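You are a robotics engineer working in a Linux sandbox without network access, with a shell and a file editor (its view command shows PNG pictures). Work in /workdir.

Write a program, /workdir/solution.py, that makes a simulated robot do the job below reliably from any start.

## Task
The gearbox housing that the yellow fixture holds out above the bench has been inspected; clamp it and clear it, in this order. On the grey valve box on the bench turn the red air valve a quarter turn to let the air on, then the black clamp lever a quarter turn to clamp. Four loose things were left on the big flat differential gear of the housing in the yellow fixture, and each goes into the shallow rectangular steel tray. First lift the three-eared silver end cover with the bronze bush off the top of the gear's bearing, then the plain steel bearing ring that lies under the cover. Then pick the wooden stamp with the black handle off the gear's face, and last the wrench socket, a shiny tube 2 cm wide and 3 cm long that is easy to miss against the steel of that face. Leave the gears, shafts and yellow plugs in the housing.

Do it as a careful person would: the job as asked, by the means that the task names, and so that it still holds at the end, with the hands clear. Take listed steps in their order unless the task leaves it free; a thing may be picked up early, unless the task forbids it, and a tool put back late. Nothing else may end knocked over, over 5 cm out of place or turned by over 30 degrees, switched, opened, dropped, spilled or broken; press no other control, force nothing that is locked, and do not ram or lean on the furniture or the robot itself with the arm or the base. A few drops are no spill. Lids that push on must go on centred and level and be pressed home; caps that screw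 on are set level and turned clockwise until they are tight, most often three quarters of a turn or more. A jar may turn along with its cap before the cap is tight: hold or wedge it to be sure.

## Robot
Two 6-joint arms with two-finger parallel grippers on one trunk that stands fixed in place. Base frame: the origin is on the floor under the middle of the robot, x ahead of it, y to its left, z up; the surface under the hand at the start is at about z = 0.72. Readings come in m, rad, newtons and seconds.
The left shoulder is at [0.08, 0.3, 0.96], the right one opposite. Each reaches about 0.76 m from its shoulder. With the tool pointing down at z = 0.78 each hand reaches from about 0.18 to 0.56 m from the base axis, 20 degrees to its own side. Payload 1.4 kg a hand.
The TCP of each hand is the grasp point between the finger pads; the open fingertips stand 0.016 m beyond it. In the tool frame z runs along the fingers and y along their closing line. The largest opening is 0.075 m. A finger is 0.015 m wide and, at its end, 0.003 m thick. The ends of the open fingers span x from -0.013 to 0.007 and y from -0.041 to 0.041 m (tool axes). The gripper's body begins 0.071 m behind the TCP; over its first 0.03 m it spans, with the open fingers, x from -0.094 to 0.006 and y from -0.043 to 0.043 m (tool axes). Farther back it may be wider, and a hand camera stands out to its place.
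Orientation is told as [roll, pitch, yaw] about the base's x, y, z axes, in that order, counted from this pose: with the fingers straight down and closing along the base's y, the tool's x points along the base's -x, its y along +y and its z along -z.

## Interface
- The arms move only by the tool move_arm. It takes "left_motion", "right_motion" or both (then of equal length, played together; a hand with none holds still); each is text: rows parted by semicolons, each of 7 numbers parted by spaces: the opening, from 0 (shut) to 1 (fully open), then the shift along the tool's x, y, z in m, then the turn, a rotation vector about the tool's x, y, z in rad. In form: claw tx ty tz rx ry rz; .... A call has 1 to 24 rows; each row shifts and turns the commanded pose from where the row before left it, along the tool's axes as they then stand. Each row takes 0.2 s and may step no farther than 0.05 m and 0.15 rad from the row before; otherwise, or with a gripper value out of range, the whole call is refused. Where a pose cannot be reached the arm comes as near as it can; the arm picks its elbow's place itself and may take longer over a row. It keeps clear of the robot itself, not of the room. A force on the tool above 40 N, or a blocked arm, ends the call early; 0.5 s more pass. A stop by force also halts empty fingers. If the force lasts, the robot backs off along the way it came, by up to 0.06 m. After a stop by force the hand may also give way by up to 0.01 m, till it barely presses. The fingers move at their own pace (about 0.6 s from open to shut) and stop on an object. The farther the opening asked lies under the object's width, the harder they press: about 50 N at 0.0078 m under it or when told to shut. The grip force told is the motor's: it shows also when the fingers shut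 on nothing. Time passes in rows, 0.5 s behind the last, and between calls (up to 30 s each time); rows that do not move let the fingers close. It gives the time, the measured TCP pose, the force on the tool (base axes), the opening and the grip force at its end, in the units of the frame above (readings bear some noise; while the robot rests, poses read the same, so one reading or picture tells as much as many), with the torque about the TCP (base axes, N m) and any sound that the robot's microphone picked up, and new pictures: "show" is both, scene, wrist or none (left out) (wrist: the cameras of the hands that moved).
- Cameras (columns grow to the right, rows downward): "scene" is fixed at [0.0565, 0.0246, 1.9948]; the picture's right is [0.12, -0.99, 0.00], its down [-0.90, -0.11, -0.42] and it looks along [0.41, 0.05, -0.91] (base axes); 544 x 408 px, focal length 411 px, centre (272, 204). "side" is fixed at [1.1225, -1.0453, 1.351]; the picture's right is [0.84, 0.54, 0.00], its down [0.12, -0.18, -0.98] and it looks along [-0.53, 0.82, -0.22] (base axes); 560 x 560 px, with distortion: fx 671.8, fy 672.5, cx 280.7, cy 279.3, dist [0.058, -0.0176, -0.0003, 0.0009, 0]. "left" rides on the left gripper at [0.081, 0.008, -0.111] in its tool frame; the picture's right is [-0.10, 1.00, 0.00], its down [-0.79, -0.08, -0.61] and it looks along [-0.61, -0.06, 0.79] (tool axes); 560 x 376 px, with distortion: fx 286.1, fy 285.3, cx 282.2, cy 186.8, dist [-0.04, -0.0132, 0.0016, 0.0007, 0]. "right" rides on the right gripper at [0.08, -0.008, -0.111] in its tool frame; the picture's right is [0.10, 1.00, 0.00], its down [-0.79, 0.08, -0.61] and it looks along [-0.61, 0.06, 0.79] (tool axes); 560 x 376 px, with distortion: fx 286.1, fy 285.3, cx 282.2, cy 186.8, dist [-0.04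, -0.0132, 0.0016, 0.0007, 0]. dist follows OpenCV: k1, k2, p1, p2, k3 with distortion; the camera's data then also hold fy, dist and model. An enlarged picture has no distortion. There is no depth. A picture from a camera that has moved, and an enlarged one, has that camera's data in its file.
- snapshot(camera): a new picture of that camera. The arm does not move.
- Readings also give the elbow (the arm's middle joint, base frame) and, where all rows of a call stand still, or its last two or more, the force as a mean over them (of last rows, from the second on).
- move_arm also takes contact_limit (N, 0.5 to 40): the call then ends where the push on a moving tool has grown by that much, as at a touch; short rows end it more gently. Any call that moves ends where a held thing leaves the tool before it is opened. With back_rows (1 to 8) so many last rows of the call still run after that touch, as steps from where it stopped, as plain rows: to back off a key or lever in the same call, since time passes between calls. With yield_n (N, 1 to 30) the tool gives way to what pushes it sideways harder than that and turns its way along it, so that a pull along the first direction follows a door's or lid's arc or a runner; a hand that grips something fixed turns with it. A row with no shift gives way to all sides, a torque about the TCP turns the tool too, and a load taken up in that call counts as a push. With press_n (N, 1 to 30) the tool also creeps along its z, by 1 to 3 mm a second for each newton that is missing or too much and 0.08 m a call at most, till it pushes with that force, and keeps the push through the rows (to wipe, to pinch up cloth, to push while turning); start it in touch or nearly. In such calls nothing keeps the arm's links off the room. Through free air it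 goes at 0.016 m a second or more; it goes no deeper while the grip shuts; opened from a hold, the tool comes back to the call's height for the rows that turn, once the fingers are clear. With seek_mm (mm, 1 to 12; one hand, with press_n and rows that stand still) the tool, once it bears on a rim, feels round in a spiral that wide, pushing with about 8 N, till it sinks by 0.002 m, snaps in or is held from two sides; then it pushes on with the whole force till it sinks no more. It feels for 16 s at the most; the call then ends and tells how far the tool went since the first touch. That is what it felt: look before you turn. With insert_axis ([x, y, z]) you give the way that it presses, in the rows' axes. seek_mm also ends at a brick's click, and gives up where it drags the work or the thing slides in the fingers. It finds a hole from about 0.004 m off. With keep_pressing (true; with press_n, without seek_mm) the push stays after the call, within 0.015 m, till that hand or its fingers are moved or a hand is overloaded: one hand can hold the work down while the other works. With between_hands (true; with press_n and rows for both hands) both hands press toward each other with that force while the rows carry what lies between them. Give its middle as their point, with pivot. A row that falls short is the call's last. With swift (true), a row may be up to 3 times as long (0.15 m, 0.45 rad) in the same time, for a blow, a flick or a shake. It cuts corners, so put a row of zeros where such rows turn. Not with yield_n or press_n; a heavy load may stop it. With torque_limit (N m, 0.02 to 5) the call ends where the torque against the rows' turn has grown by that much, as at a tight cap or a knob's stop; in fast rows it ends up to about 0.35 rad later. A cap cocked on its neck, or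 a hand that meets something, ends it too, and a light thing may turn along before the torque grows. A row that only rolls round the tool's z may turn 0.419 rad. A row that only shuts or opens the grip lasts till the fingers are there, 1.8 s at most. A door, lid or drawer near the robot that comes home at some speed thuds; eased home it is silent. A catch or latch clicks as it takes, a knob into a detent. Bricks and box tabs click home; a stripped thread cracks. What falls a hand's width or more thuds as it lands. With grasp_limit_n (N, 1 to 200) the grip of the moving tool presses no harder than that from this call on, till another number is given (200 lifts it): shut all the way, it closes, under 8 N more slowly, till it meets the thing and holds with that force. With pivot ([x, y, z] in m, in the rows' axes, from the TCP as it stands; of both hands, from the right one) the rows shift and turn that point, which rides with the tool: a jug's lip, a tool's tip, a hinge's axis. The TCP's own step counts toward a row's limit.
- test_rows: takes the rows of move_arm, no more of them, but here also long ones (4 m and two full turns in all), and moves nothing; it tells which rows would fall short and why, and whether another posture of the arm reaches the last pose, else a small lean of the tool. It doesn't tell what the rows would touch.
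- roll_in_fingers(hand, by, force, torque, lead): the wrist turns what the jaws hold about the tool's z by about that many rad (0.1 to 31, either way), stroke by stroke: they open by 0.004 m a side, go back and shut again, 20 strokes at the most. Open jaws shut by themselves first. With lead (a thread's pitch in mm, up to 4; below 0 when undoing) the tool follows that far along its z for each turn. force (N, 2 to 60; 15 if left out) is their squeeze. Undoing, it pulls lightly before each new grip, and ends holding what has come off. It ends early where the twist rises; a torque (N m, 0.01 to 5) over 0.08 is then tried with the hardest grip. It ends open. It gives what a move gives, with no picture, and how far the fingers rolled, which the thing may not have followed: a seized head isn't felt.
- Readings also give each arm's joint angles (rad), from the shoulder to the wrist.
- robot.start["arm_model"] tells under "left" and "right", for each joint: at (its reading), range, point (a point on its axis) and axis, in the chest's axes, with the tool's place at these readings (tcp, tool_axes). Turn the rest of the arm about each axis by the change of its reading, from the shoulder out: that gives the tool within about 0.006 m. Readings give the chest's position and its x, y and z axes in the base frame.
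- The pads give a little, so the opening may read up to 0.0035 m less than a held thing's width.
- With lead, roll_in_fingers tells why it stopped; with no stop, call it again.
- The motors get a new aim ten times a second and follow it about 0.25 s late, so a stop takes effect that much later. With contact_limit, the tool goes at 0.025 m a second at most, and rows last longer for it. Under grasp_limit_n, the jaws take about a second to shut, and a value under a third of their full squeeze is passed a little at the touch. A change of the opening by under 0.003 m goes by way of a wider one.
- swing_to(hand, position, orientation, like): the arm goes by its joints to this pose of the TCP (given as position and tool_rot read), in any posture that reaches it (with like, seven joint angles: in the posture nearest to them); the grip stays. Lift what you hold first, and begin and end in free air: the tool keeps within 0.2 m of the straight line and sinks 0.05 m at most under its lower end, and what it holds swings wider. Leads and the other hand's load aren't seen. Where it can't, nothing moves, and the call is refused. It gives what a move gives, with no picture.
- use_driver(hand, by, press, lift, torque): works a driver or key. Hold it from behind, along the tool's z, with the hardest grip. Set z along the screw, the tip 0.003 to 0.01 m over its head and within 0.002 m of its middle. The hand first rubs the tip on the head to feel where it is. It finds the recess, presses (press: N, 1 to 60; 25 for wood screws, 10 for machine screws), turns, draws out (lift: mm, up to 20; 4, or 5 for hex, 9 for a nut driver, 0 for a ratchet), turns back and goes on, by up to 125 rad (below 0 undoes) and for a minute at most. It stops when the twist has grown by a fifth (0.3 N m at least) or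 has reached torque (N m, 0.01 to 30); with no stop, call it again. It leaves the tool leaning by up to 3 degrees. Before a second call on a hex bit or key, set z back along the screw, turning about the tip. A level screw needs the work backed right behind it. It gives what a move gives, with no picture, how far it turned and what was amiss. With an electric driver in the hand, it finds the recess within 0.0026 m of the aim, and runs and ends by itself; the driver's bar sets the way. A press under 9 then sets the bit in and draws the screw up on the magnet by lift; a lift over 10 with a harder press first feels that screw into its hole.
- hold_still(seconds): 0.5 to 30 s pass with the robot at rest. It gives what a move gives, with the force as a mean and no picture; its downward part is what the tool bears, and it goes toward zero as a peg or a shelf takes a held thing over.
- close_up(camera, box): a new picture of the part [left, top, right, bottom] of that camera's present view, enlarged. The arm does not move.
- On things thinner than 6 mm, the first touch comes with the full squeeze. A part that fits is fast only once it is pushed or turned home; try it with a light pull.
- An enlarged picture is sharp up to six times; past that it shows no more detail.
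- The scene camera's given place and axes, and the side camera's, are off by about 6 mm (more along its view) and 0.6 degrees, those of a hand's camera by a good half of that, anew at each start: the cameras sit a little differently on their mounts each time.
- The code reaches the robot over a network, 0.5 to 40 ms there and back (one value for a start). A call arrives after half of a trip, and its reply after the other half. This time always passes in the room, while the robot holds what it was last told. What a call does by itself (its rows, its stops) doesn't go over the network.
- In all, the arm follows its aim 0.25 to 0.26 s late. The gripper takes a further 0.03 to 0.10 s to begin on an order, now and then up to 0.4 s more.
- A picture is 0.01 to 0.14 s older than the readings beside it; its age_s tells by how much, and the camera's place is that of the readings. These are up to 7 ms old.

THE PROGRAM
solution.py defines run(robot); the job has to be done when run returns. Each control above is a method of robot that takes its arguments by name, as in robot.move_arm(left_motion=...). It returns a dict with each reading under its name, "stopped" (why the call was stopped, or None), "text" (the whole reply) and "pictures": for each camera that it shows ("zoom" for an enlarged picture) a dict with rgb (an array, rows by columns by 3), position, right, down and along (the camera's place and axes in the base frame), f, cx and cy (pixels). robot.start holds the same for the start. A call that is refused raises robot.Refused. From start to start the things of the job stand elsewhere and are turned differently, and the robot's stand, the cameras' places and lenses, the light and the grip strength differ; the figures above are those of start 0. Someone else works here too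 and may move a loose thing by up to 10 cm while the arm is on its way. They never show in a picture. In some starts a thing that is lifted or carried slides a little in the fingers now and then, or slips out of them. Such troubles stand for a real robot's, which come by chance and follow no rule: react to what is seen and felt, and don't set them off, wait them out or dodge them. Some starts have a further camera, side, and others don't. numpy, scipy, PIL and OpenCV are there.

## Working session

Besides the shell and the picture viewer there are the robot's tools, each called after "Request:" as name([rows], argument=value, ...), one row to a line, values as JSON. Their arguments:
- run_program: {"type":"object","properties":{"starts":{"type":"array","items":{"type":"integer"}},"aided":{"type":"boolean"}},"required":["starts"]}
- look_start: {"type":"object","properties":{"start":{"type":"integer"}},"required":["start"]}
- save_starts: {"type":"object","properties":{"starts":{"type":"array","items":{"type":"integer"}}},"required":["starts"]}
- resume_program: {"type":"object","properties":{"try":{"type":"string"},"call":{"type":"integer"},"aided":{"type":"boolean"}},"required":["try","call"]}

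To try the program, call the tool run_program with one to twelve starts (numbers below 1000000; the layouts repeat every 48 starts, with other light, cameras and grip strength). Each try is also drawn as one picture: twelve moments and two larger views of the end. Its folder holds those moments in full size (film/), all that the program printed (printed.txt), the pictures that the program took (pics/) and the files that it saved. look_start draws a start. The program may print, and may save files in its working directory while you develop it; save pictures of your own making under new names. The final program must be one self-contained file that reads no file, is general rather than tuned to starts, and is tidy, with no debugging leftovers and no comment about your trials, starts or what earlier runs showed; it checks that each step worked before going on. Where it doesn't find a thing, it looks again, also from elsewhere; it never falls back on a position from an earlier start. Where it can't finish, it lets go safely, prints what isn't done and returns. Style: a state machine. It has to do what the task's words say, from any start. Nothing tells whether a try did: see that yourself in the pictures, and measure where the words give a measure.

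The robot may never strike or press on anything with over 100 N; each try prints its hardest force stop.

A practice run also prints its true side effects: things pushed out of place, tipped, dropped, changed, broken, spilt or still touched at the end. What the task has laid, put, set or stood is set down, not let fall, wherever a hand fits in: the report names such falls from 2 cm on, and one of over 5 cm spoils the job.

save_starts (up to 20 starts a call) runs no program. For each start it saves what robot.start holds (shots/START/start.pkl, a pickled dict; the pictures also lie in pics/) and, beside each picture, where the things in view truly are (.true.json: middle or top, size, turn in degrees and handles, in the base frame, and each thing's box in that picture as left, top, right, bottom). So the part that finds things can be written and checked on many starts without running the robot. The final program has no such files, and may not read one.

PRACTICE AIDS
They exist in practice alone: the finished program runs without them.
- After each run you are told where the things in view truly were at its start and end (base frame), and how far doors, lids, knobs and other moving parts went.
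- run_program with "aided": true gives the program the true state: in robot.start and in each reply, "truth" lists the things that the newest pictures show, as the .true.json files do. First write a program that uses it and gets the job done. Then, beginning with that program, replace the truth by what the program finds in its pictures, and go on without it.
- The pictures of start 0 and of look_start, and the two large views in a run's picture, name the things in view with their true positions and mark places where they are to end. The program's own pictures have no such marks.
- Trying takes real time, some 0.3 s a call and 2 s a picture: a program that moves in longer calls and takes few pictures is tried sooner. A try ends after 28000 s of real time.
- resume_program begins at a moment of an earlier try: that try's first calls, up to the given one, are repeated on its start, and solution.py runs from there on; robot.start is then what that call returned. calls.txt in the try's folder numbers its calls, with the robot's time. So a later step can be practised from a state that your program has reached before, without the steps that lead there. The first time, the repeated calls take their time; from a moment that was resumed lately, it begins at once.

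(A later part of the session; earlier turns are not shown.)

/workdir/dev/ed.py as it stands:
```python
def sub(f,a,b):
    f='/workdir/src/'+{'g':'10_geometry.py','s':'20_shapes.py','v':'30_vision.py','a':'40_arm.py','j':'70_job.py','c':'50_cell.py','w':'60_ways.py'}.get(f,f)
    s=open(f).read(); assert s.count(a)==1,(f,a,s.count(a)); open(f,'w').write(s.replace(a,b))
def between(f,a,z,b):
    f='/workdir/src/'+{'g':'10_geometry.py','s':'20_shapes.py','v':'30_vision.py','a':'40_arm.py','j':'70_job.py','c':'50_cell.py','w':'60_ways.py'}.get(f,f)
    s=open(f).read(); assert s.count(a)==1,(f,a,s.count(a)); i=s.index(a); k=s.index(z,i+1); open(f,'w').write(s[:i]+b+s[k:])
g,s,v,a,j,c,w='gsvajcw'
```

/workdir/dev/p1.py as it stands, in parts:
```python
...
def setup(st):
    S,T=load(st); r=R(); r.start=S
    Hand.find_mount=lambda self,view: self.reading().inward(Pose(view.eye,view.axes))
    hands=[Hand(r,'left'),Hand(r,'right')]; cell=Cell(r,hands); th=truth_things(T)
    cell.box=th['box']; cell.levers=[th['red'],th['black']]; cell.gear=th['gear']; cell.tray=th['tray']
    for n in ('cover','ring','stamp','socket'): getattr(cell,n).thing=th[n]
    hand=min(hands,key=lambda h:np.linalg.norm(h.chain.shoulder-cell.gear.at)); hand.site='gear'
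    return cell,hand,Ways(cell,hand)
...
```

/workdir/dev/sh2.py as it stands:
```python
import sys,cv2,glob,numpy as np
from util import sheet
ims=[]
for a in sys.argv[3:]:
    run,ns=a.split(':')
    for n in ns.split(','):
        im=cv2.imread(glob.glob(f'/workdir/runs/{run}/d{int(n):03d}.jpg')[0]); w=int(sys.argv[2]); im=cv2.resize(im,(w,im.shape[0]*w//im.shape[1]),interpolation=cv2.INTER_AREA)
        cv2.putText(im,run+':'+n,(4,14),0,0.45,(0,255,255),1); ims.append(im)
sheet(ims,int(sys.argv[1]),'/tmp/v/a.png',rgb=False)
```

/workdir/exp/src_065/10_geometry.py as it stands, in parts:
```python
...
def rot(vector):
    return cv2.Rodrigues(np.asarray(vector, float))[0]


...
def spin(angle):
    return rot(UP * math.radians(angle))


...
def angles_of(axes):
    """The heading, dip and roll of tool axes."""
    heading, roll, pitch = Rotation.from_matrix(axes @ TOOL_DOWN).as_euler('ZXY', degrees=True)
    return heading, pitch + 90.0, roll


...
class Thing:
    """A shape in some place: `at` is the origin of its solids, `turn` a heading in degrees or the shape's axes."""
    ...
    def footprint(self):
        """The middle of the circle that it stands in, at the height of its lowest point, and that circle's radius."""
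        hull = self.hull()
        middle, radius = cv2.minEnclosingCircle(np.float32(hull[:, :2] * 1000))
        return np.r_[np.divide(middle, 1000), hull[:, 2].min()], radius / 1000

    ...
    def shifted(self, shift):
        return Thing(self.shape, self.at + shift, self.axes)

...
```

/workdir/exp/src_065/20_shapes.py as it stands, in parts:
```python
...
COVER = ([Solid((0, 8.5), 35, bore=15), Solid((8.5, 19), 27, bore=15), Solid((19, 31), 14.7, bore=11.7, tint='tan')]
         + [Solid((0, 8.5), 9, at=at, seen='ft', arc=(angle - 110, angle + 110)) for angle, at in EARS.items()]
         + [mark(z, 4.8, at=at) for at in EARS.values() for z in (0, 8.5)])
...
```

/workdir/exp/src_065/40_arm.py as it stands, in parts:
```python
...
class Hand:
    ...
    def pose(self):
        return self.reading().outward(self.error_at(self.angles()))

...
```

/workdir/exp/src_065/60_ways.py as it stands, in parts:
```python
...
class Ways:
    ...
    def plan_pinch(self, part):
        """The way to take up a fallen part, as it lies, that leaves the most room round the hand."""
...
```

View /workdir/runs/066_start19/film.png

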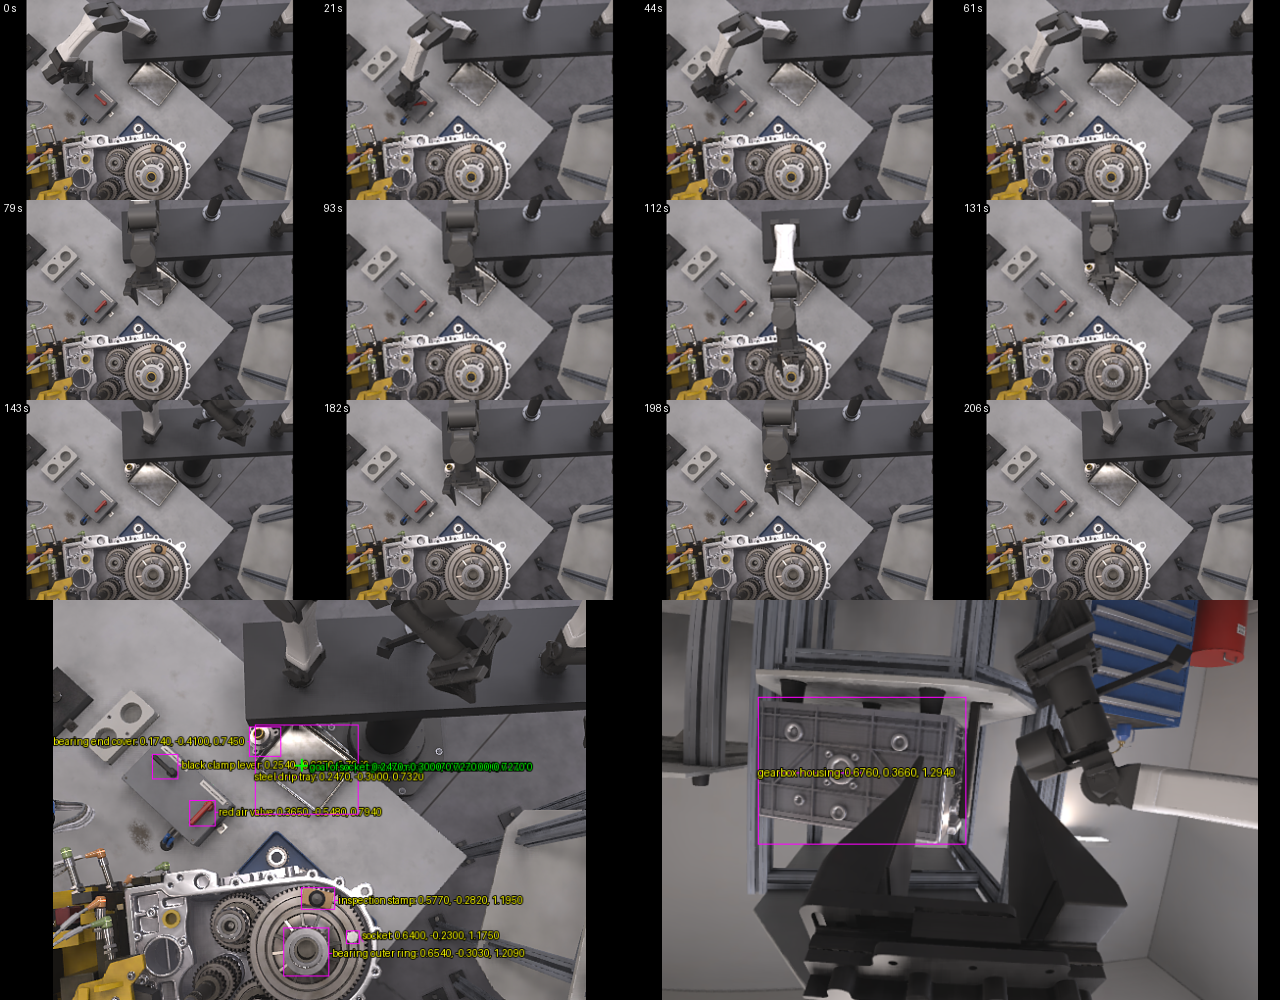

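```bash
cd /workdir/dev; python sh2.py 2 700 066_start19:32,38; cat ../src/30_vision.py
```

```text
# ---------------------------------------------------------------- pictures and model fitting

class View:
    """A picture without distortion, and the pinhole camera that took it."""

    def __init__(self, picture):
        self.eye = np.array(picture['position'], float)
        self.axes = squared(np.stack([picture[k] for k in ('right', 'down', 'along')], 1))
        self.f = float(picture['f'])
        self.centre = np.array([picture['cx'], picture['cy']]) - 0.5
        self.rgb = np.ascontiguousarray(picture['rgb'])
        self.size = np.array(self.rgb.shape[1::-1])
        if picture.get('dist') is not None:
            ideal = np.array([[self.f, 0, self.centre[0]], [0, self.f, self.centre[1]], [0, 0, 1]])
            real = ideal.copy()
            real[1, 1] = picture.get('fy', self.f)
            maps = cv2.initUndistortRectifyMap(real, np.array(picture['dist'], float), None, ideal,
                                               tuple(self.size), cv2.CV_32FC1)
            self.rgb = cv2.remap(self.rgb, *maps, cv2.INTER_CUBIC, borderMode=cv2.BORDER_REPLICATE)
        self.tone = np.log(self.rgb.astype(np.float32) + 15)
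        self.tone -= np.median(self.tone - self.tone.mean(2, keepdims=True), axis=(0, 1)) + np.median(self.tone)
        self.maps, self.blind = {}, []  # the latter: outlines in the picture of what is in the camera's way

    def placed(self, pose):
        view = copy.copy(self)
        view.eye, view.axes = pose
        return view

    def pixels(self, points):
        local = (points - self.eye) @ self.axes
        return self.centre + self.f * local[..., :2] / np.maximum(local[..., 2:], 1e-3)

    def on_plane(self, pixels, z):
        rays = np.concatenate([(pixels - self.centre) / self.f, np.ones_like(pixels[..., :1])], -1) @ self.axes.T
        return self.eye + rays * (z - self.eye[2]) / rays[..., 2:]

    def shows(self, points, border=2):
        pixels = self.pixels(points)
        return ((pixels > border) & (pixels < self.size - 1 - border)).all(-1)

    def unblocked(self, points):
        mask = np.zeros(self.size[::-1], np.uint8)
        for outline in self.blind:
            cv2.fillConvexPoly(mask, cv2.convexHull(np.int32(outline)), 1)
        columns, rows = np.int32(np.clip(self.pixels(points), 0, self.size - 1)).T
        return cv2.dilate(mask, np.ones((9, 9)))[rows, columns] == 0

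    def covered(self, balls):
        """The pixels that show balls, each given by its centre and radius."""
        mask = np.zeros(self.size[::-1], np.uint8)
        for centre, radius in balls:
            size = self.f * radius / max((centre - self.eye) @ self.axes[:, 2], radius)
            cv2.circle(mask, [int(value) for value in self.pixels(centre)], int(size), 1, -1)
        return mask > 0

    def detail(self):
        """The picture without its shading."""
        return cv2.GaussianBlur(self.tone, (0, 0), 0.8) - cv2.GaussianBlur(self.tone, (0, 0), 2.5)

    def edge_map(self, blur):
        """Edge strength, evened out over the picture, as a vector at twice the edge's angle."""
        if blur not in self.maps:
            tone = cv2.GaussianBlur(self.tone, (0, 0), 1.0)
            du, dv = cv2.Sobel(tone, -1, 1, 0) / 8, cv2.Sobel(tone, -1, 0, 1) / 8
            power = (du * du + dv * dv).mean(2)
            scale = cv2.GaussianBlur(power, (0, 0), 2.5) + 0.5 * power + 0.012 ** 2
            vectors = np.dstack([(dv * dv - du * du).mean(2) / scale, (-2 * du * dv).mean(2) / scale])
            self.maps[blur] = cv2.GaussianBlur(vectors, (0, 0), blur) if blur else vectors
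        return self.maps[blur]

    def tint_map(self, tint):
        """From 0 to 1: how much each pixel has that colour."""
        if tint not in self.maps:
            red, green, blue = cv2.split(cv2.GaussianBlur(self.tone, (0, 0), 0.7))
            self.maps[tint] = {
                'tan': np.exp(-((red - green - 0.19) / 0.12) ** 2 - ((green - blue - 0.42) / 0.24) ** 2),
                'red': np.clip((red - green - np.abs(green - blue) - 0.15) / 0.3, 0, 1),
                'black': np.clip((-np.maximum(red, blue) - 0.15) / 0.5, 0, 1)}[tint]
        return self.maps[tint]


class Sketch:
    """What a view would show of some things, to be scored for many trial moves of them at once."""

    def __init__(self, view, things, others=(), border=4, most=600):
        pairs, tints, spots = map(np.concatenate, zip(*(thing.sketch(view, 2.5) for thing in things)))
        free = view.shows(pairs[:, 0], border) & view.unblocked(pairs[:, 0])
        for thing in (*things, *others):
            free[free] = ~thing.hides(pairs[free, 0], view.eye)
        _, apart = np.unique(view.pixels(pairs[free, 0]) // 3 @ [1, 10000], return_index=True)
        kept = np.nonzero(free)[0][np.sort(apart)][::len(apart) // most + 1]
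        self.view, self.pairs = view, pairs[kept]
        self.spots = {tint: spots[kept][tints[kept] == tint] for tint in sorted(set(tints[kept]) - {None})}

    def scores(self, turns, shifts, blur=0):
        """Edge and tint scores when the things' points p go to turn @ p + shift."""
        view = self.view
        matrices = np.float32(view.axes.T @ turns)
        offsets = np.float32((shifts - view.eye) @ view.axes)[..., None]

        def project(points):
            local = matrices @ np.float32(points.T) + offsets
            scale = np.float32(view.f) / np.maximum(local[:, 2], 1e-3)
            return local[:, 0] * scale + np.float32(view.centre[0]), local[:, 1] * scale + np.float32(view.centre[1])

        if not len(self.pairs):
            return np.zeros((2, len(turns)))
        (u, v), (du, dv) = project(self.pairs[:, 0]), project(self.pairs[:, 1])
        du, dv = du - u, dv - v
        seen = cv2.remap(view.edge_map(blur), u, v, cv2.INTER_LINEAR)
        edges = (seen[..., 0] * (du * du - dv * dv) + seen[..., 1] * 2 * du * dv) / (du * du + dv * dv + 1e-9)
        tints = [cv2.remap(view.tint_map(tint), *project(spots), cv2.INTER_LINEAR).mean(1)
                 for tint, spots in self.spots.items()]
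        return np.array([edges.mean(1), np.mean(tints, axis=0) if tints else np.zeros(len(turns))])

    def information(self, pivot):
        """How firmly the edges pin down a shift and a turn about the pivot: an inverse covariance."""
        points = self.pairs[:, 0]
        pixels = self.view.pixels(points)
        across = (self.view.pixels(self.pairs[:, 1]) - pixels)[:, ::-1] * [1, -1]
        across /= np.linalg.norm(across, axis=1, keepdims=True) + 1e-9
        moves = [*np.eye(3), *(np.cross(axis, points - pivot) for axis in np.eye(3))]
        slopes = np.array([((self.view.pixels(points + 1e-5 * move) - pixels) * across).sum(1) for move in moves]) * 1e5
        return 5 * slopes @ slopes.T / len(points)


class Fit:
    """The rigid move of sketched things that their view bears out best, found by differential evolution.

    The move is a shift (m) and a turn (rad) about the pivot; the columns of `spread` span the likely moves."""

    def __init__(self, sketch, pivot, spread, samples=2000, pull=0.02, allowed=None):
        self.sketch, self.pivot, self.spread = sketch, np.array(pivot, float), np.array(spread, float)
        self.pull, self.allowed, self.free = pull, allowed, self.spread.any(axis=0)
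        random = np.random.default_rng(0)
        pool = random.uniform(-1, 1, (samples, 6))
        if allowed:
            pool = pool[allowed(self.pivot + pool @ self.spread[:3].T)]
        merits = np.concatenate([self.merits(part, 2.5) for part in np.array_split(pool, samples // 500 + 1)])
        size = 120 if samples > 1000 else 50
        pool = pool[np.argsort(-merits)[:size]]
        for blur, rounds, leaders in ((2.5, 12, size // 2), (1.2, 12, size // 4), (0, 22, size // 10)):
            merits = self.merits(pool, blur)
            for _ in range(rounds):
                leader = pool[random.choice(np.argsort(-merits)[:leaders], size)]
                stride = random.uniform(0.2, 0.9, (size, 1))
                near = np.argsort(np.linalg.norm((leader[:, None] - pool) * self.free, axis=2), axis=1)
                a, b = pool[near[np.arange(size), random.integers(0, size // 4, (2, size))]]
                trials = leader + stride * (a - b) + random.normal(0, 0.004 * (blur + 0.3), (size, 6))
                trials = np.clip(trials, -1.5, 1.5)
                gains = self.merits(trials, blur)
                better = gains > merits
                pool[better], merits[better] = trials[better], gains[better]
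        best = pool[merits.argmax()][None]
        self.move = self.spread @ best[0]
        (self.turn,), (self.shift,) = self.moves(best)
        self.edges, self.tint = sketch.scores(*self.moves(best))[:, 0]

    def moves(self, trials):
        turns = Rotation.from_rotvec(trials @ self.spread[3:].T).as_matrix()
        return turns, self.pivot - turns @ self.pivot + trials @ self.spread[:3].T

    def merits(self, trials, blur):
        edges, tints = self.sketch.scores(*self.moves(trials), blur)
        merits = edges + (0.05 + 0.1 * blur) * tints - self.pull * trials ** 2 @ self.free
        if self.allowed:
            merits -= ~self.allowed(self.pivot + trials @ self.spread[:3].T)
        return merits

    def carried(self, thing):
        return Thing(thing.shape, self.turn @ thing.at + self.shift, self.turn @ thing.axes)

    def undone(self, pose):
        """A camera's or hand's pose, moved the other way, so that the things may stay where they are."""
        return Pose(self.shift, self.turn).inward(pose)


def seek(view, things, reach, swing=0.0, others=(), samples=2000, allowed=None, rise=0.0, tilt=0.0):
    """The things, moved together to fit a view, and the fit.

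    They slide by up to reach and rise (m), and turn by up to swing and tilt (degrees)."""
    spread = np.r_[np.broadcast_to(reach, 2), rise, np.radians([tilt, tilt, swing])]
    for border, most in ((-999, 150), (4, 600)):
        fit = Fit(Sketch(view, things, others, border, most), things[0].at, np.diag(spread), samples, 0.005, allowed)
        things = [fit.carried(thing) for thing in things]
        spread, samples = np.minimum(spread, np.repeat([0.004, 0.08], 3)), 500
    return things, fit


def likeliest(finds):
    """Of pairs of something and its fit, the one that the picture bears out best."""
    return max(finds, key=lambda find: find[1].edges)


def recognise(view, part, spot, reach, others):
    """How a part lies near a spot on a surface, beside other things, and how well that fits the view.

    It is tried on its rests, and then as leaning on something."""
    steps = np.arange(-reach, reach + 0.001, 0.003)
    shifts = np.array([(x, y, 0) for x, y in product(steps, steps) if math.hypot(x, y) < reach + 0.005])
    shifts = shifts[np.min([other.distance(spot + shifts + UP * 0.015) for other in others], axis=0) > 0.005]
    if not len(shifts):
        return None, 0.0
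    turns, found = np.broadcast_to(np.eye(3), (len(shifts), 3, 3)), []
    for (tilt, twist), play in [(rest, 2) for rest in part.rests] + [(lean, 18) for lean in part.leans]:
        if play > 2 and max(score for _, score in found) > 0.6:
            break
        guesses = []
        for heading in range(0, 360, 15):
            thing = Thing(part.shape, spot, spin(heading) @ rot([0, math.radians(tilt), 0]) @ spin(twist))
            thing = thing.shifted(spot - thing.footprint()[0])
            merits = Sketch(view, [thing], most=150).scores(turns, shifts, 3.0)[0]
            guesses.append((merits.max(), thing.shifted(shifts[merits.argmax()])))
        for _, thing in sorted(guesses, key=lambda guess: -guess[0])[:2]:
            (thing,), fit = seek(view, [thing], 0.005, 10, samples=1000, tilt=play)
            found.append((thing, fit.edges - 0.005 * play))
    return max(found, key=lambda pair: pair[1])


def patches(mask):
    """The middles of the patches in a mask, the largest first."""
    _, _, stats, middles = cv2.connectedComponentsWithStats(np.uint8(mask))
    areas = stats[1:, cv2.CC_STAT_AREA]
    return [middles[1 + k] for k in np.argsort(-areas) if areas[k] >= 8]


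def odd_spot(view, gear, others):
    """Where a small upright thing breaks the circles of the gear's turned face, and how clearly."""
    radii = np.arange(0.057, 0.0895, 0.001)
    face = (gear.at + np.array([level(angle) for angle in np.arange(0, 360, 0.75)])[:, None] * radii[:, None]
            + UP * np.interp(radii, [0.062, 0.065], [0.0095, 0.0005])[:, None])
    tone = cv2.remap(cv2.GaussianBlur(view.tone, (0, 0), 0.8), np.float32(view.pixels(face)), None, cv2.INTER_LINEAR)
    steps = np.abs(2 * tone - np.roll(tone, 2, 0) - np.roll(tone, -2, 0)).mean(2)
    steps = np.clip(steps / np.maximum(np.median(steps, axis=0), np.median(steps) + 1e-4) - 2, 0, 4)
    face = face.reshape(-1, 3)
    hidden = np.any([thing.hides(face, view.eye) for thing in (gear, *others)], axis=0)
    steps[cv2.dilate(np.uint8(hidden).reshape(steps.shape), np.ones((9, 7))) > 0] = 0
    slopes, grid = (view.eye - face) / (view.eye - face)[:, 2:], np.arange(-0.1005, 0.101, 0.001)
    votes = [np.histogram2d(*(face - gear.at + slopes * (z - face[:, 2:])).T[:2], grid, weights=steps.ravel())[0]
             for z in gear.at[2] + np.linspace(0.004, 0.024, 5)]
    votes = cv2.GaussianBlur(np.mean(votes, axis=0), (0, 0), 5)
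    return gear.at + np.r_[grid[list(np.unravel_index(votes.argmax(), votes.shape))] + 0.0005, 0], votes.max()
```

View /tmp/v/a.png

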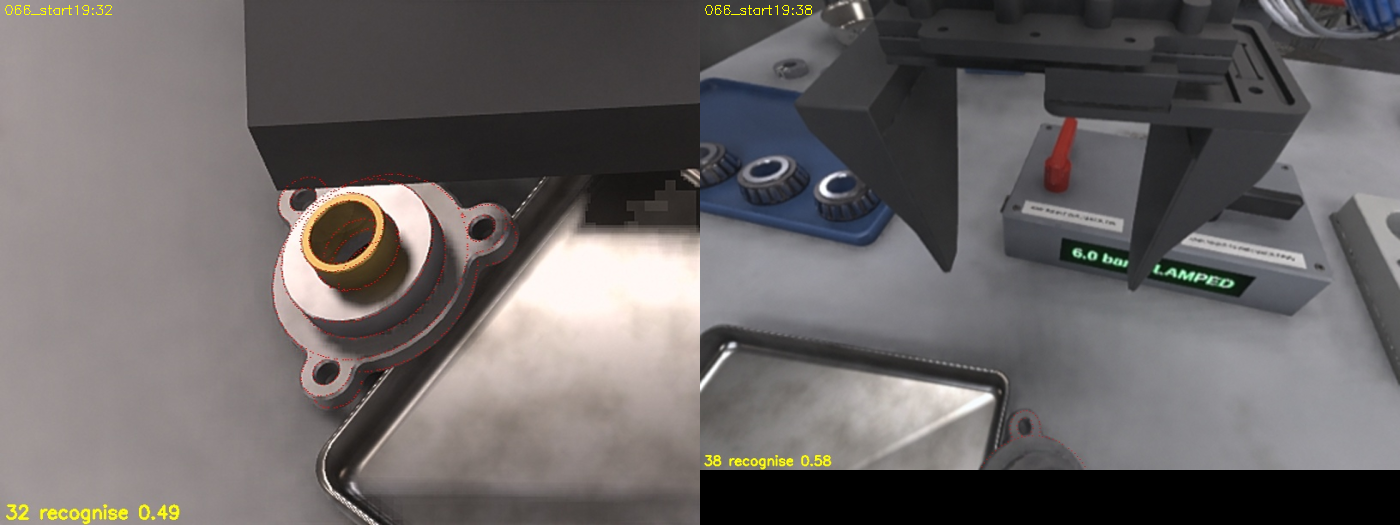

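```bash
cd /workdir/dev; export PYTHONPATH=.:$PYTHONPATH; cat > b7.py <<'E'
from p1 import *
cell,hand,w=setup(19); hand.site='tray'
for x in (0.174,0.19,0.21,0.23):
  for hd in (-135,):
    th=Thing(COVER,[x,-0.41,0.72],spin(hd)@rot([0,math.radians(23),0])@spin(0)); th=th.shifted(np.array([x,-0.41-(x-0.174),0.72])-th.footprint()[0])
    cell.cover.thing=th; cell.cover.place='astray'
    try:
        g=w.plan_pinch(cell.cover); print(x,g.pose.at,angles_of(g.pose.axes),g.merit,g.opening)
    except Trouble as e: print(x,e)
E
python b7.py; cd ..; for s in 6002 6045 6010 6007; do echo == $s; grep -n -B14 -A3 -m1 "TROUBLE" runs/066_start$s/log.txt | cut -c1-170; done
```

```text
0.174 there is no room to take up the end cover
0.19 [ 0.2245 -0.44    0.7563] (np.float64(-12.90363323044784), np.float64(84.0), np.float64(19.778393353011353)) -0.0076328732994588805 0.041999999999999996
0.21 [ 0.2004 -0.4538  0.7727] (np.float64(-28.770282636723955), np.float64(90.0), np.float64(22.173795016563286)) -0.00025643349934021103 0.053000000000000005
0.23 [ 0.2195 -0.473   0.7722] (np.float64(-28.770282636723955), np.float64(78.0), np.float64(22.173795016563275)) -0.00012149021642914037 0.053000000000000005
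== 6002
107-[103.4]   plan_grip end cover slide 0.0163 [ 629.2  245.8 1221.6] heading -20 dip 2 merit 9.5 room 1.5 gap 9.3 q [-0.13, 0.31, 1.41, -0.16, 1.07, 1.61]
108-[103.4] STATE draw_nearer end cover real 102
109-[110.6]   move [ 554.3  273.8 1274.4] dip 2 miss [-6.4 -0.4  2.5] lag [-2.1 -0.   2.3] w 26.0 elbow 1.475
110-[112.2]   move [ 573.   266.8 1223.7] dip 2 miss [ 4.1 -1.  -9.2] lag [ 2.3 -0.9 -6.8] w 26.0 elbow 1.649
111-[112.2]   register gear 22 e 0.39 off [ 17.5  -8.  -12.6] [-3.1 -1.1 -0.2] change [9.4 0.4 2.5] [-0.6 -0.3 -1.7] q [ 0.6  0.6 -0.7  3.7  1.7 -1.7] [12.  -7.1  0.9]
112-[115.0]   move [ 596.4  258.1 1222.8] dip 2 miss [ 0.4 -0.   8.5] lag [ 2.4 -0.9  1.7] w 26.0 elbow 1.637
113-[115.0]   register gear 23 e 0.38 off [ 16.5  -7.8 -13.2] [-3.8 -1.1  0. ] change [-0.5  0.6 -0.1] [-0.6 -0.   0.2] q [ 0.5  0.5 -0.8  4.6  1.6 -2.2] [12.3 -7.4  2.6]
114-[117.5]   move [ 605.8  254.6 1222.5] dip 2 miss [-0.2  0.8 -1.7] lag [2.3 0.2 0. ] w 26.0 elbow 1.583
115-[117.5]   aim [ 605.8  254.6 1222.5] from [-0.2  0.8 -1.7] to [-0.2  0.8 -1.7] dip 1.7 F [-1.7 -0.2  0.6]
116-[118.7]   move [ 619.8  249.3 1221.9] dip 2 miss [ 0.8 -1.3 -2.5] lag [ 3.2 -1.1 -2.4] w 26.0 elbow 1.525
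117-[119.6]   aim [ 619.8  249.3 1221.9] from [ 0.8 -1.3 -2.5] to [ 0.8 -1.2 -1.1] dip 1.9 F [-3.4  0.2 -1.4]
118-[120.7]   move [ 629.2  245.8 1221.6] dip 2 miss [1.8 0.9 0.3] lag [ 4.6 -0.6 -3.2] w 26.0 elbow 1.492
119-[120.7]   aim [ 629.2  245.8 1221.6] from [1.8 0.9 0.3] to [1.8 0.9 0.3] dip 2.1 F [-5.6  0.3 -2.7]
120-[122.1]   jaws 0.05333333333333334 0.0039 F [-3.7 -1.  -1. ]
121:[122.1] TROUBLE the fingers did not get the end cover
122-[122.1] STATE recover end cover real 115
123-[123.8]   jaws 0.3466666666666667 0.026 F [1.3 0.5 1.1]
124-[127.2]   move [ 552.1  271.8 1270.4] dip 1 miss [-2.8 -0.7  1. ] lag [-2.8 -0.8  0.9] w 26.0 elbow 1.595
== 6045
247-[285.0]   jaws 0.8266666666666667 0.0659 F [-1.8 -0.5 -0.9]
248-[286.1]   jaws 0.0 0.0657 F [-1.  -0.4  0.5]
249-[286.1] STATE lift bearing ring real 406
250-[287.6]   move [ 646.8  302.3 1228.4] dip 12 miss [-0.1  0.5 14.7] lag [-0.1  0.3 12.6] w 65.7 elbow 0.515
251-[289.0]   move [ 646.8  302.3 1228.4] dip 12 miss [-0.7  0.7  1.2] lag [-0.7  1.  14.4] w 65.7 elbow 0.464
252-[292.3]   move [ 431.4  298.7 1270. ] dip 12 miss [-1.9 -1.3 -4.1] lag [-2.6 -0.2 10.3] w 65.7 elbow 1.44
253-[292.3] STATE carry bearing ring real 413
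254-[292.3]     TRUTH bearing outer ring [ 456.  299. 1278.] -75.0 tilt 1 [1.269, 1.287]
255-[292.3]   seek steel drip tray [] at [362.5 -48.6 720. ] yaw 77 moved [-2.7 -1.   0. ] e 0.69 t 0.00
256-[292.3]   seek steel drip tray [56] at [365.  -47.5 720. ] yaw 77 moved [2.5 1.1 0. ] e 0.70 t 0.00
257-[292.3] STATE lay_down bearing ring real 416
258-[292.3]   plan_place [337.6  -5.8 741.3] [-80.6  40.    0. ] gap 9.0 local [24. 32.  4.]
259-[302.3]   heard heard: thud
260-[302.3]   STOP stopped in row 9 (left hand): the held thing left the tool; the commanded pose is now the measured one
261:[302.3] TROUBLE the left arm stopped in row 9 (left hand): the held thing left the tool; the commanded pose is now the measured one
262-[302.3] STATE recover bearing ring real 424
263-[303.4]   jaws 0.0 0.0 F [ 1.6 -1.4 -1. ]
264-[303.4] STATE search bearing ring real 424
== 6010
184-[202.0]   jaws 0.8266666666666667 0.0673 F [-2.6 -0.4 -0.2]
185-[203.2]   jaws 0.0 0.0673 F [-2.2  0.5 -0.1]
186-[203.2] STATE lift bearing ring real 250
187-[204.5]   move [ 628.   262.3 1229. ] dip 12 miss [ 0.4  2.  10.3] lag [0.3 1.3 3.7] w 67.3 elbow 0.457
188-[205.9]   move [ 628.   262.3 1229. ] dip 12 miss [-3.5 -2.2  8.9] lag [-3.  -0.8 11. ] w 67.3 elbow 0.459
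189-[210.6]   move [ 404.3  274.2 1270. ] dip 11 miss [ 1.8  0.7 -2.8] lag [-1.2 -0.2  8.3] w 67.3 elbow 1.567
190-[210.6] STATE carry bearing ring real 255
191-[210.6]     TRUTH bearing outer ring [ 395.  267. 1270.] -51.0 tilt 2 [1.26, 1.28]
192-[210.6]   seek steel drip tray [] at [ 398.2 -209.2  720. ] yaw 15 moved [-0.2  0.   0. ] e 0.51 t 0.00
193-[210.6]   seek steel drip tray [39] at [ 398.3 -209.1  720. ] yaw 16 moved [0.1 0.  0. ] e 0.72 t 0.00
194-[210.6] STATE lay_down bearing ring real 259
195-[210.6]   plan_place [ 354.  -159.4  741.3] [-88.  40.   0.] gap 6.6 local [-30.  56.   4.]
196-[218.5]   heard heard: thud
197-[218.5]   STOP stopped in row 24 (left hand): the held thing left the tool; the commanded pose is now the measured one
198:[218.5] TROUBLE the left arm stopped in row 24 (left hand): the held thing left the tool; the commanded pose is now the measured one
199-[218.5] STATE recover bearing ring real 272
200-[219.6]   jaws 0.0 0.0003 F [ 0.6 -1.6 -0.7]
201-[219.6] STATE search bearing ring real 273
== 6007
136-[145.6] STATE check_laid end cover real 158
137-[148.3]   move [274.2  57.2 880. ] dip 88 miss [-2.  -0.4 -7.2] lag [ 1.1 -2.6 -1.6] w 45.4 elbow 1.775
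138-[148.3]     TRUTH bearing end cover [376. -35. 734.] -160.0 tilt 0 [0.724, 0.744]
139-[148.3]   register tray 27 e 0.62 off [ 2.2 -1.1  5. ] [-1.9  0.5 -0.1] change [ 5.8 -2.2  1. ] [-0.6 -0.8  0.4] q [ 0.4  0.  -0.1  0.4  1.9  0.5] [ 0.9 -4.3  4.8]
140-[148.3]   seek steel drip tray [] at [336.4 -21.  720. ] yaw 72 moved [-0.4 -0.2  0. ] e 0.61 t 0.00
141-[148.3]   seek bearing end cover [28] at [375.5 -42.3 724. ] yaw -11 moved [ 2.7 -3.2  0. ] e 0.51 t 0.66
142-[148.3] STATE view_gear bearing ring real 163
143-[154.6]   move [ 397.2  325.  1270. ] dip 30 miss [-0.3  2.5 -0. ] lag [ 0.7  0.  -1.7] w 75.1 elbow 0.93
144-[154.6]   seek bearing outer ring [29] at [ 626.6  343.1 1201. ] yaw 0 moved [ 0.1 -0.1  0. ] e 0.85 t 0.00
145-[154.6]   seek inspection stamp [30] at [ 557.1  302.3 1161. ] yaw -59 moved [0. 0. 0.] e 0.64 t 0.72
146-[154.6]   odd_spot [ 562.4  379.2 1161. ] 2.29
147-[154.6]   register gear 31 e 0.41 off [-2.1 -8.3 -0.5] [-2.5  0.4 -2. ] change [0.2 0.1 0.4] [-0.7 -0.1 -0.3] q [-0.2  0.  -0.1  0.4  2.3  1.9] [ -0.5 -14.7   0.3]
148-[158.0]   move [ 524.1  335.  1272.6] dip 20 miss [1.7 0.1 3.3] lag [2.4 0.2 1.6] w 75.1 elbow 0.806
149-[158.0]   register gear 32 e 0.19 off [0. 0. 0.] [-0.  0.  0.] change [1.9 7.9 0.6] [ 2.5 -0.4  2. ] q [0. 0. 0. 0. 0. 0.] [0. 0. 0.]
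150:[158.0] TROUBLE the left hand does not recognise what is before it
151-[158.0] STATE recover bearing ring real 174
152-[162.7]   move [ 444.3  340.8 1314.8] dip 21 miss [-3.6 -2.1  2.1] lag [-3.6 -2.1  2.1] w 75.1 elbow 0.646
153-[162.7] STATE view_gear bearing ring real 176
```

```bash
cd /workdir; sed -n '95,106p;124,175p' runs/066_start6002/log.txt | cut -c1-180; cd dev; python sh2.py 2 700 066_start6002:23 065_start3009:15 065_start52:15 066_start6007:32
```

```text
[ 91.6] STATE view_gear end cover real 85
[ 98.3]   move [ 453.1  263.9 1270. ] dip 26 miss [4.1 1.6 0.4] lag [ 2.4 -0.7 -2.5] w 44.9 elbow 0.904
[ 98.3]   seek bearing end cover [14] at [ 685.1  240.1 1217. ] yaw -10 moved [ 3.  -1.8  0. ] e 0.44 t 0.32
[ 98.3]   seek bearing end cover [15] at [ 685.3  240.1 1217. ] yaw 37 moved [ 3.2 -1.8  0. ] e 0.44 t 0.34
[ 98.3]   seek bearing end cover [16] at [ 685.1  240.1 1217. ] yaw 60 moved [ 3.1 -1.7  0. ] e 0.57 t 0.34
[ 98.3]   seek bearing end cover [17] at [ 685.2  240.  1217. ] yaw 78 moved [ 3.1 -1.8  0. ] e 0.45 t 0.33
[ 98.3]   seek inspection stamp [18] at [ 612.6  201.7 1161. ] yaw -59 moved [-69.4 -40.1   0. ] e 0.61 t 0.71
[ 98.3]   seek inspection stamp [19] at [ 612.7  201.7 1161. ] yaw -59 moved [0.1 0.  0. ] e 0.59 t 0.71
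[ 98.3]   register gear 20 e 0.35 off [  2.2  -7.5 -10.1] [-0.6  2.8  1.6] change [  2.2  -7.5 -10.1] [-0.6  2.8  1.6] q [ 0.5  0.5  0.3  1.9  1.1 -1.3] [ 4.4 -8.6  1.5]
[103.4]   move [ 581.3  250.4 1270.7] dip 12 miss [2.  1.3 2.3] lag [ 4.3  0.7 -0.1] w 44.9 elbow 0.93
[103.4]   register gear 21 e 0.32 off [  4.4  -6.3 -14.4] [-0.7  3.   3. ] change [-0.1  2.5 -1.5] [-0.1  0.2  1.7] q [ 0.2  0.6  0.4  2.   1.  -3.1] [ 3.6 -9.6  1.5]
[103.4] STATE choose_grip end cover real 99
[127.2]   move [ 552.1  271.8 1270.4] dip 1 miss [-2.8 -0.7  1. ] lag [-2.8 -0.8  0.9] w 26.0 elbow 1.595
[127.2] STATE view_gear end cover real 118
[131.2]   move [ 453.1  263.9 1270. ] dip 30 miss [ 3.2  0.1 -0.8] lag [ 0.4 -0.7  0.2] w 44.8 elbow 0.789
[131.2]     TRUTH bearing end cover [ 682.  246. 1227.] -89.0 tilt 0 [1.217, 1.237]
[131.2]   seek bearing end cover [24] at [ 686.8  239.7 1217. ] yaw 61 moved [ 1.7 -0.4  0. ] e 0.58 t 0.36
[131.2]   seek bearing end cover [25] at [ 686.8  239.6 1217. ] yaw 89 moved [ 1.7 -0.5  0. ] e 0.44 t 0.34
[131.2]   seek bearing end cover [26] at [ 686.8  239.7 1217. ] yaw 119 moved [ 1.7 -0.4  0. ] e 0.43 t 0.35
[131.2]   seek bearing end cover [27] at [ 686.8  239.6 1217. ] yaw 149 moved [ 1.7 -0.5  0. ] e 0.43 t 0.35
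[131.2]   seek inspection stamp [28] at [ 612.5  201.7 1161. ] yaw -59 moved [-0.1 -0.   0. ] e 0.61 t 0.71
[131.2]   register gear 29 e 0.35 off [ 4.8 -7.1 -7.8] [-1.2  3.7  1.4] change [ 2.1 -3.2  3.8] [-0.1 -0.7 -0.9] q [ 0.3  0.7 -0.8  3.8  1.4 -1.4] [ 11.6 -10.9   4.6]
[135.1]   move [ 583.7  249.9 1271.7] dip 16 miss [ 4. -1. -1.] lag [ 4.3 -1.5 -0.9] w 44.8 elbow 0.791
[135.1]   register gear 30 e 0.34 off [  7.1  -5.8 -12.1] [-1.1  4.2  3.1] change [-0.8  2.1 -1.9] [0.1 0.5 1.8] q [ 0.1  0.7 -0.8  4.3  1.2 -3.3] [ 11.3 -11.4   4.9]
[135.1] STATE choose_grip end cover real 131
[135.1]   plan_grip end cover slide 0.018 [ 629.9  240.5 1221.6] heading -5 dip 2 merit 9.3 room 1.4 gap 9.1 q [-0.03, 0.18, 1.6, -0.26, 1.42, 1.62]
[135.1] STATE draw_nearer end cover real 136
[142.9]   move [ 550.3  248.1 1274.4] dip 2 miss [-5.8  0.1  5. ] lag [-1.6 -1.3  4. ] w 26.1 elbow 1.684
[144.4]   move [ 570.2  246.2 1223.7] dip 2 miss [ 4.   0.2 -9.6] lag [ 2.7 -1.  -5.5] w 26.1 elbow 1.834
[144.4]   register gear 31 e 0.38 off [ 17.5  -8.2 -14.7] [-3.9 -1.5  1.4] change [ 1.3  0.3 -0.7] [ 0.2 -0.3 -1.2] q [ 0.2  0.7 -0.7  4.   1.6 -2. ] [ 12.2 -11.    3.1]
[147.4]   move [ 595.1  243.8 1222.8] dip 2 miss [-0.2 -0.7  5.4] lag [ 2.5 -1.7  0.1] w 26.1 elbow 1.766
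[147.4]   register gear 32 e 0.38 off [ 16.9  -8.6 -15.3] [-3.9 -1.7  1.6] change [-0.2 -0.2 -0.2] [ 0.  -0.2  0.2] q [ 0.2  0.7 -0.6  3.9  1.9 -2.2] [ 11.7 -11.8   3.2]
[149.9]   move [ 605.1  242.8 1222.5] dip 2 miss [ 0.3  0.6 -1.3] lag [ 2.9 -1.1 -1.3] w 26.1 elbow 1.702
[149.9]   aim [ 605.1  242.8 1222.5] from [ 0.3  0.6 -1.3] to [ 0.3  0.6 -1.3] dip 1.9 F [-4.9 -0.3 -2.2]
[151.2]   move [ 620.   241.4 1221.9] dip 2 miss [-0.4 -0.8  0.1] lag [ 2.4 -1.9 -1.2] w 26.1 elbow 1.634
[151.2]   aim [ 620.   241.4 1221.9] from [-0.4 -0.8  0.1] to [-0.4 -0.8  0.1] dip 2.2 F [-7.   0.9 -3.1]
[152.4]   move [ 629.9  240.5 1221.6] dip 2 miss [ 0.6  0.4 -1. ] lag [ 3.1 -1.4 -2.2] w 26.1 elbow 1.595
[152.4]   aim [ 629.9  240.5 1221.6] from [ 0.6  0.4 -1. ] to [ 0.6  0.4 -1. ] dip 2.0 F [-4.3  0.9 -0.7]
[153.8]   jaws 0.05333333333333334 0.0086 F [-3.3  0.6  0.4]
[154.9]   jaws 0.0 0.0086 F [-3.8  0.6 -0.3]
[156.4]   move [ 609.   241.7 1221.6] dip 2 miss [-2.3  0.1 -1.1] lag [-2.1  0.1 -1.1] w 8.6 elbow 1.688
[157.8]   jaws 0.3466666666666667 0.0255 F [ 5.1 -1.1  2.9]
[159.5]   move [ 580.2  245.2 1223.3] dip 2 miss [-0.3  1.2 -0. ] lag [-2.4  1.3 -1. ] w 25.5 elbow 1.798
[160.7]   move [ 550.3  248.1 1274.4] dip 2 miss [-0.  -0.8  7.6] lag [-2.7  0.4  6.7] w 25.5 elbow 1.693
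[160.7] STATE view_gear end cover real 161
[164.6]   move [ 453.1  263.9 1270. ] dip 30 miss [ 3.1 -1.  -7.6] lag [ 0.6 -0.7 -1. ] w 44.6 elbow 0.742
[164.6]     TRUTH bearing end cover [ 664.  245. 1227.] -89.0 tilt 0 [1.217, 1.237]
[164.6]   seek bearing end cover [33] at [ 668.7  239.1 1217. ] yaw 61 moved [-0.2 -1.8  0. ] e 0.62 t 0.30
[164.6]   seek bearing end cover [34] at [ 668.8  239.2 1217. ] yaw 87 moved [-0.1 -1.7  0. ] e 0.51 t 0.32
[164.6]   seek bearing end cover [35] at [ 668.7  239.  1217. ] yaw 112 moved [-0.2 -1.8  0. ] e 0.47 t 0.32
[164.6]   seek bearing end cover [36] at [ 668.7  239.1 1217. ] yaw 160 moved [-0.1 -1.8  0. ] e 0.50 t 0.33
[164.6]   seek inspection stamp [37] at [ 612.6  201.7 1161. ] yaw -59 moved [0.1 0.  0. ] e 0.61 t 0.71
[164.6]   register gear 38 e 0.39 off [ 8.  -7.3 -9.4] [-1.5  3.6  1.3] change [ 2.5 -1.3  1.7] [ 0.2 -0.4 -0.8] q [ 0.1  0.8 -0.5  3.3  1.6 -1.5] [ 11.9 -12.4   4.3]
[168.3]   move [ 565.7  249.7 1271.7] dip 16 miss [ 3.   0.4 -2.1] lag [ 3.5 -0.2 -3.3] w 44.6 elbow 0.881
[168.3]   register gear 39 e 0.37 off [  7.4  -5.3 -11.3] [-1.8  4.2  2.2] change [-3.2  2.2  0.5] [-0.3  0.6  0.8] q [-0.1  0.6 -0.6  4.1  1.7 -2.4] [ 11.2 -13.1   5.8]
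[168.3] STATE choose_grip end cover real 169
[168.3]   plan_grip end cover slide 0 [ 665.1  238.9 1245.2] heading 3 dip 10 merit 26.3 room 18.3 gap 12.2 q [0.13, 0.54, 0.69, 0.45, 1.72, 0.07]
[168.3] STATE approach end cover real 175
[173.3]   move [ 585.2  234.5 1270.2] dip 10 miss [-6.  -0.7  6.9] lag [-2.6 -0.8  3.7] w 44.6 elbow 1.07
[174.5]   move [ 610.2  235.9 1267.2] dip 10 miss [ 4.4  1.4 -5.8] lag [ 2.1  0.6 -2.1] w 44.6 elbow 0.955
[174.5]   register gear 40 e 0.39 off [ 11.   -8.5 -13.9] [-2.2  3.4  2.9] change [ 2.3 -3.3 -1.9] [-0.2 -0.6 -0.3] q [ 0.1  1.1 -0.6  3.2  2.1 -2.2] [ 10.1 -14.8   3.7]
[174.5]   seek bearing end cover [41] at [ 666.5  240.2 1217. ] yaw 61 moved [-2.2  1.1  0. ] e 0.31 t 0.44
[177.7]   move [ 631.1  238.4 1258.8] dip 10 miss [ 0.4  0.2 -1.8] lag [ 2.6  0.6 -4.1] w 44.6 elbow 0.833
[177.7]   register gear 42 e 0.45 off [ 12.3  -9.1 -14.6] [-2.3  3.7  2.3] change [ 1.5 -0.7 -0.1] [-0.1  0.2 -0.3] q [ 0.2  1.  -0.4  3.3  2.2 -1.8] [ 11.8 -15.4   5. ]
```

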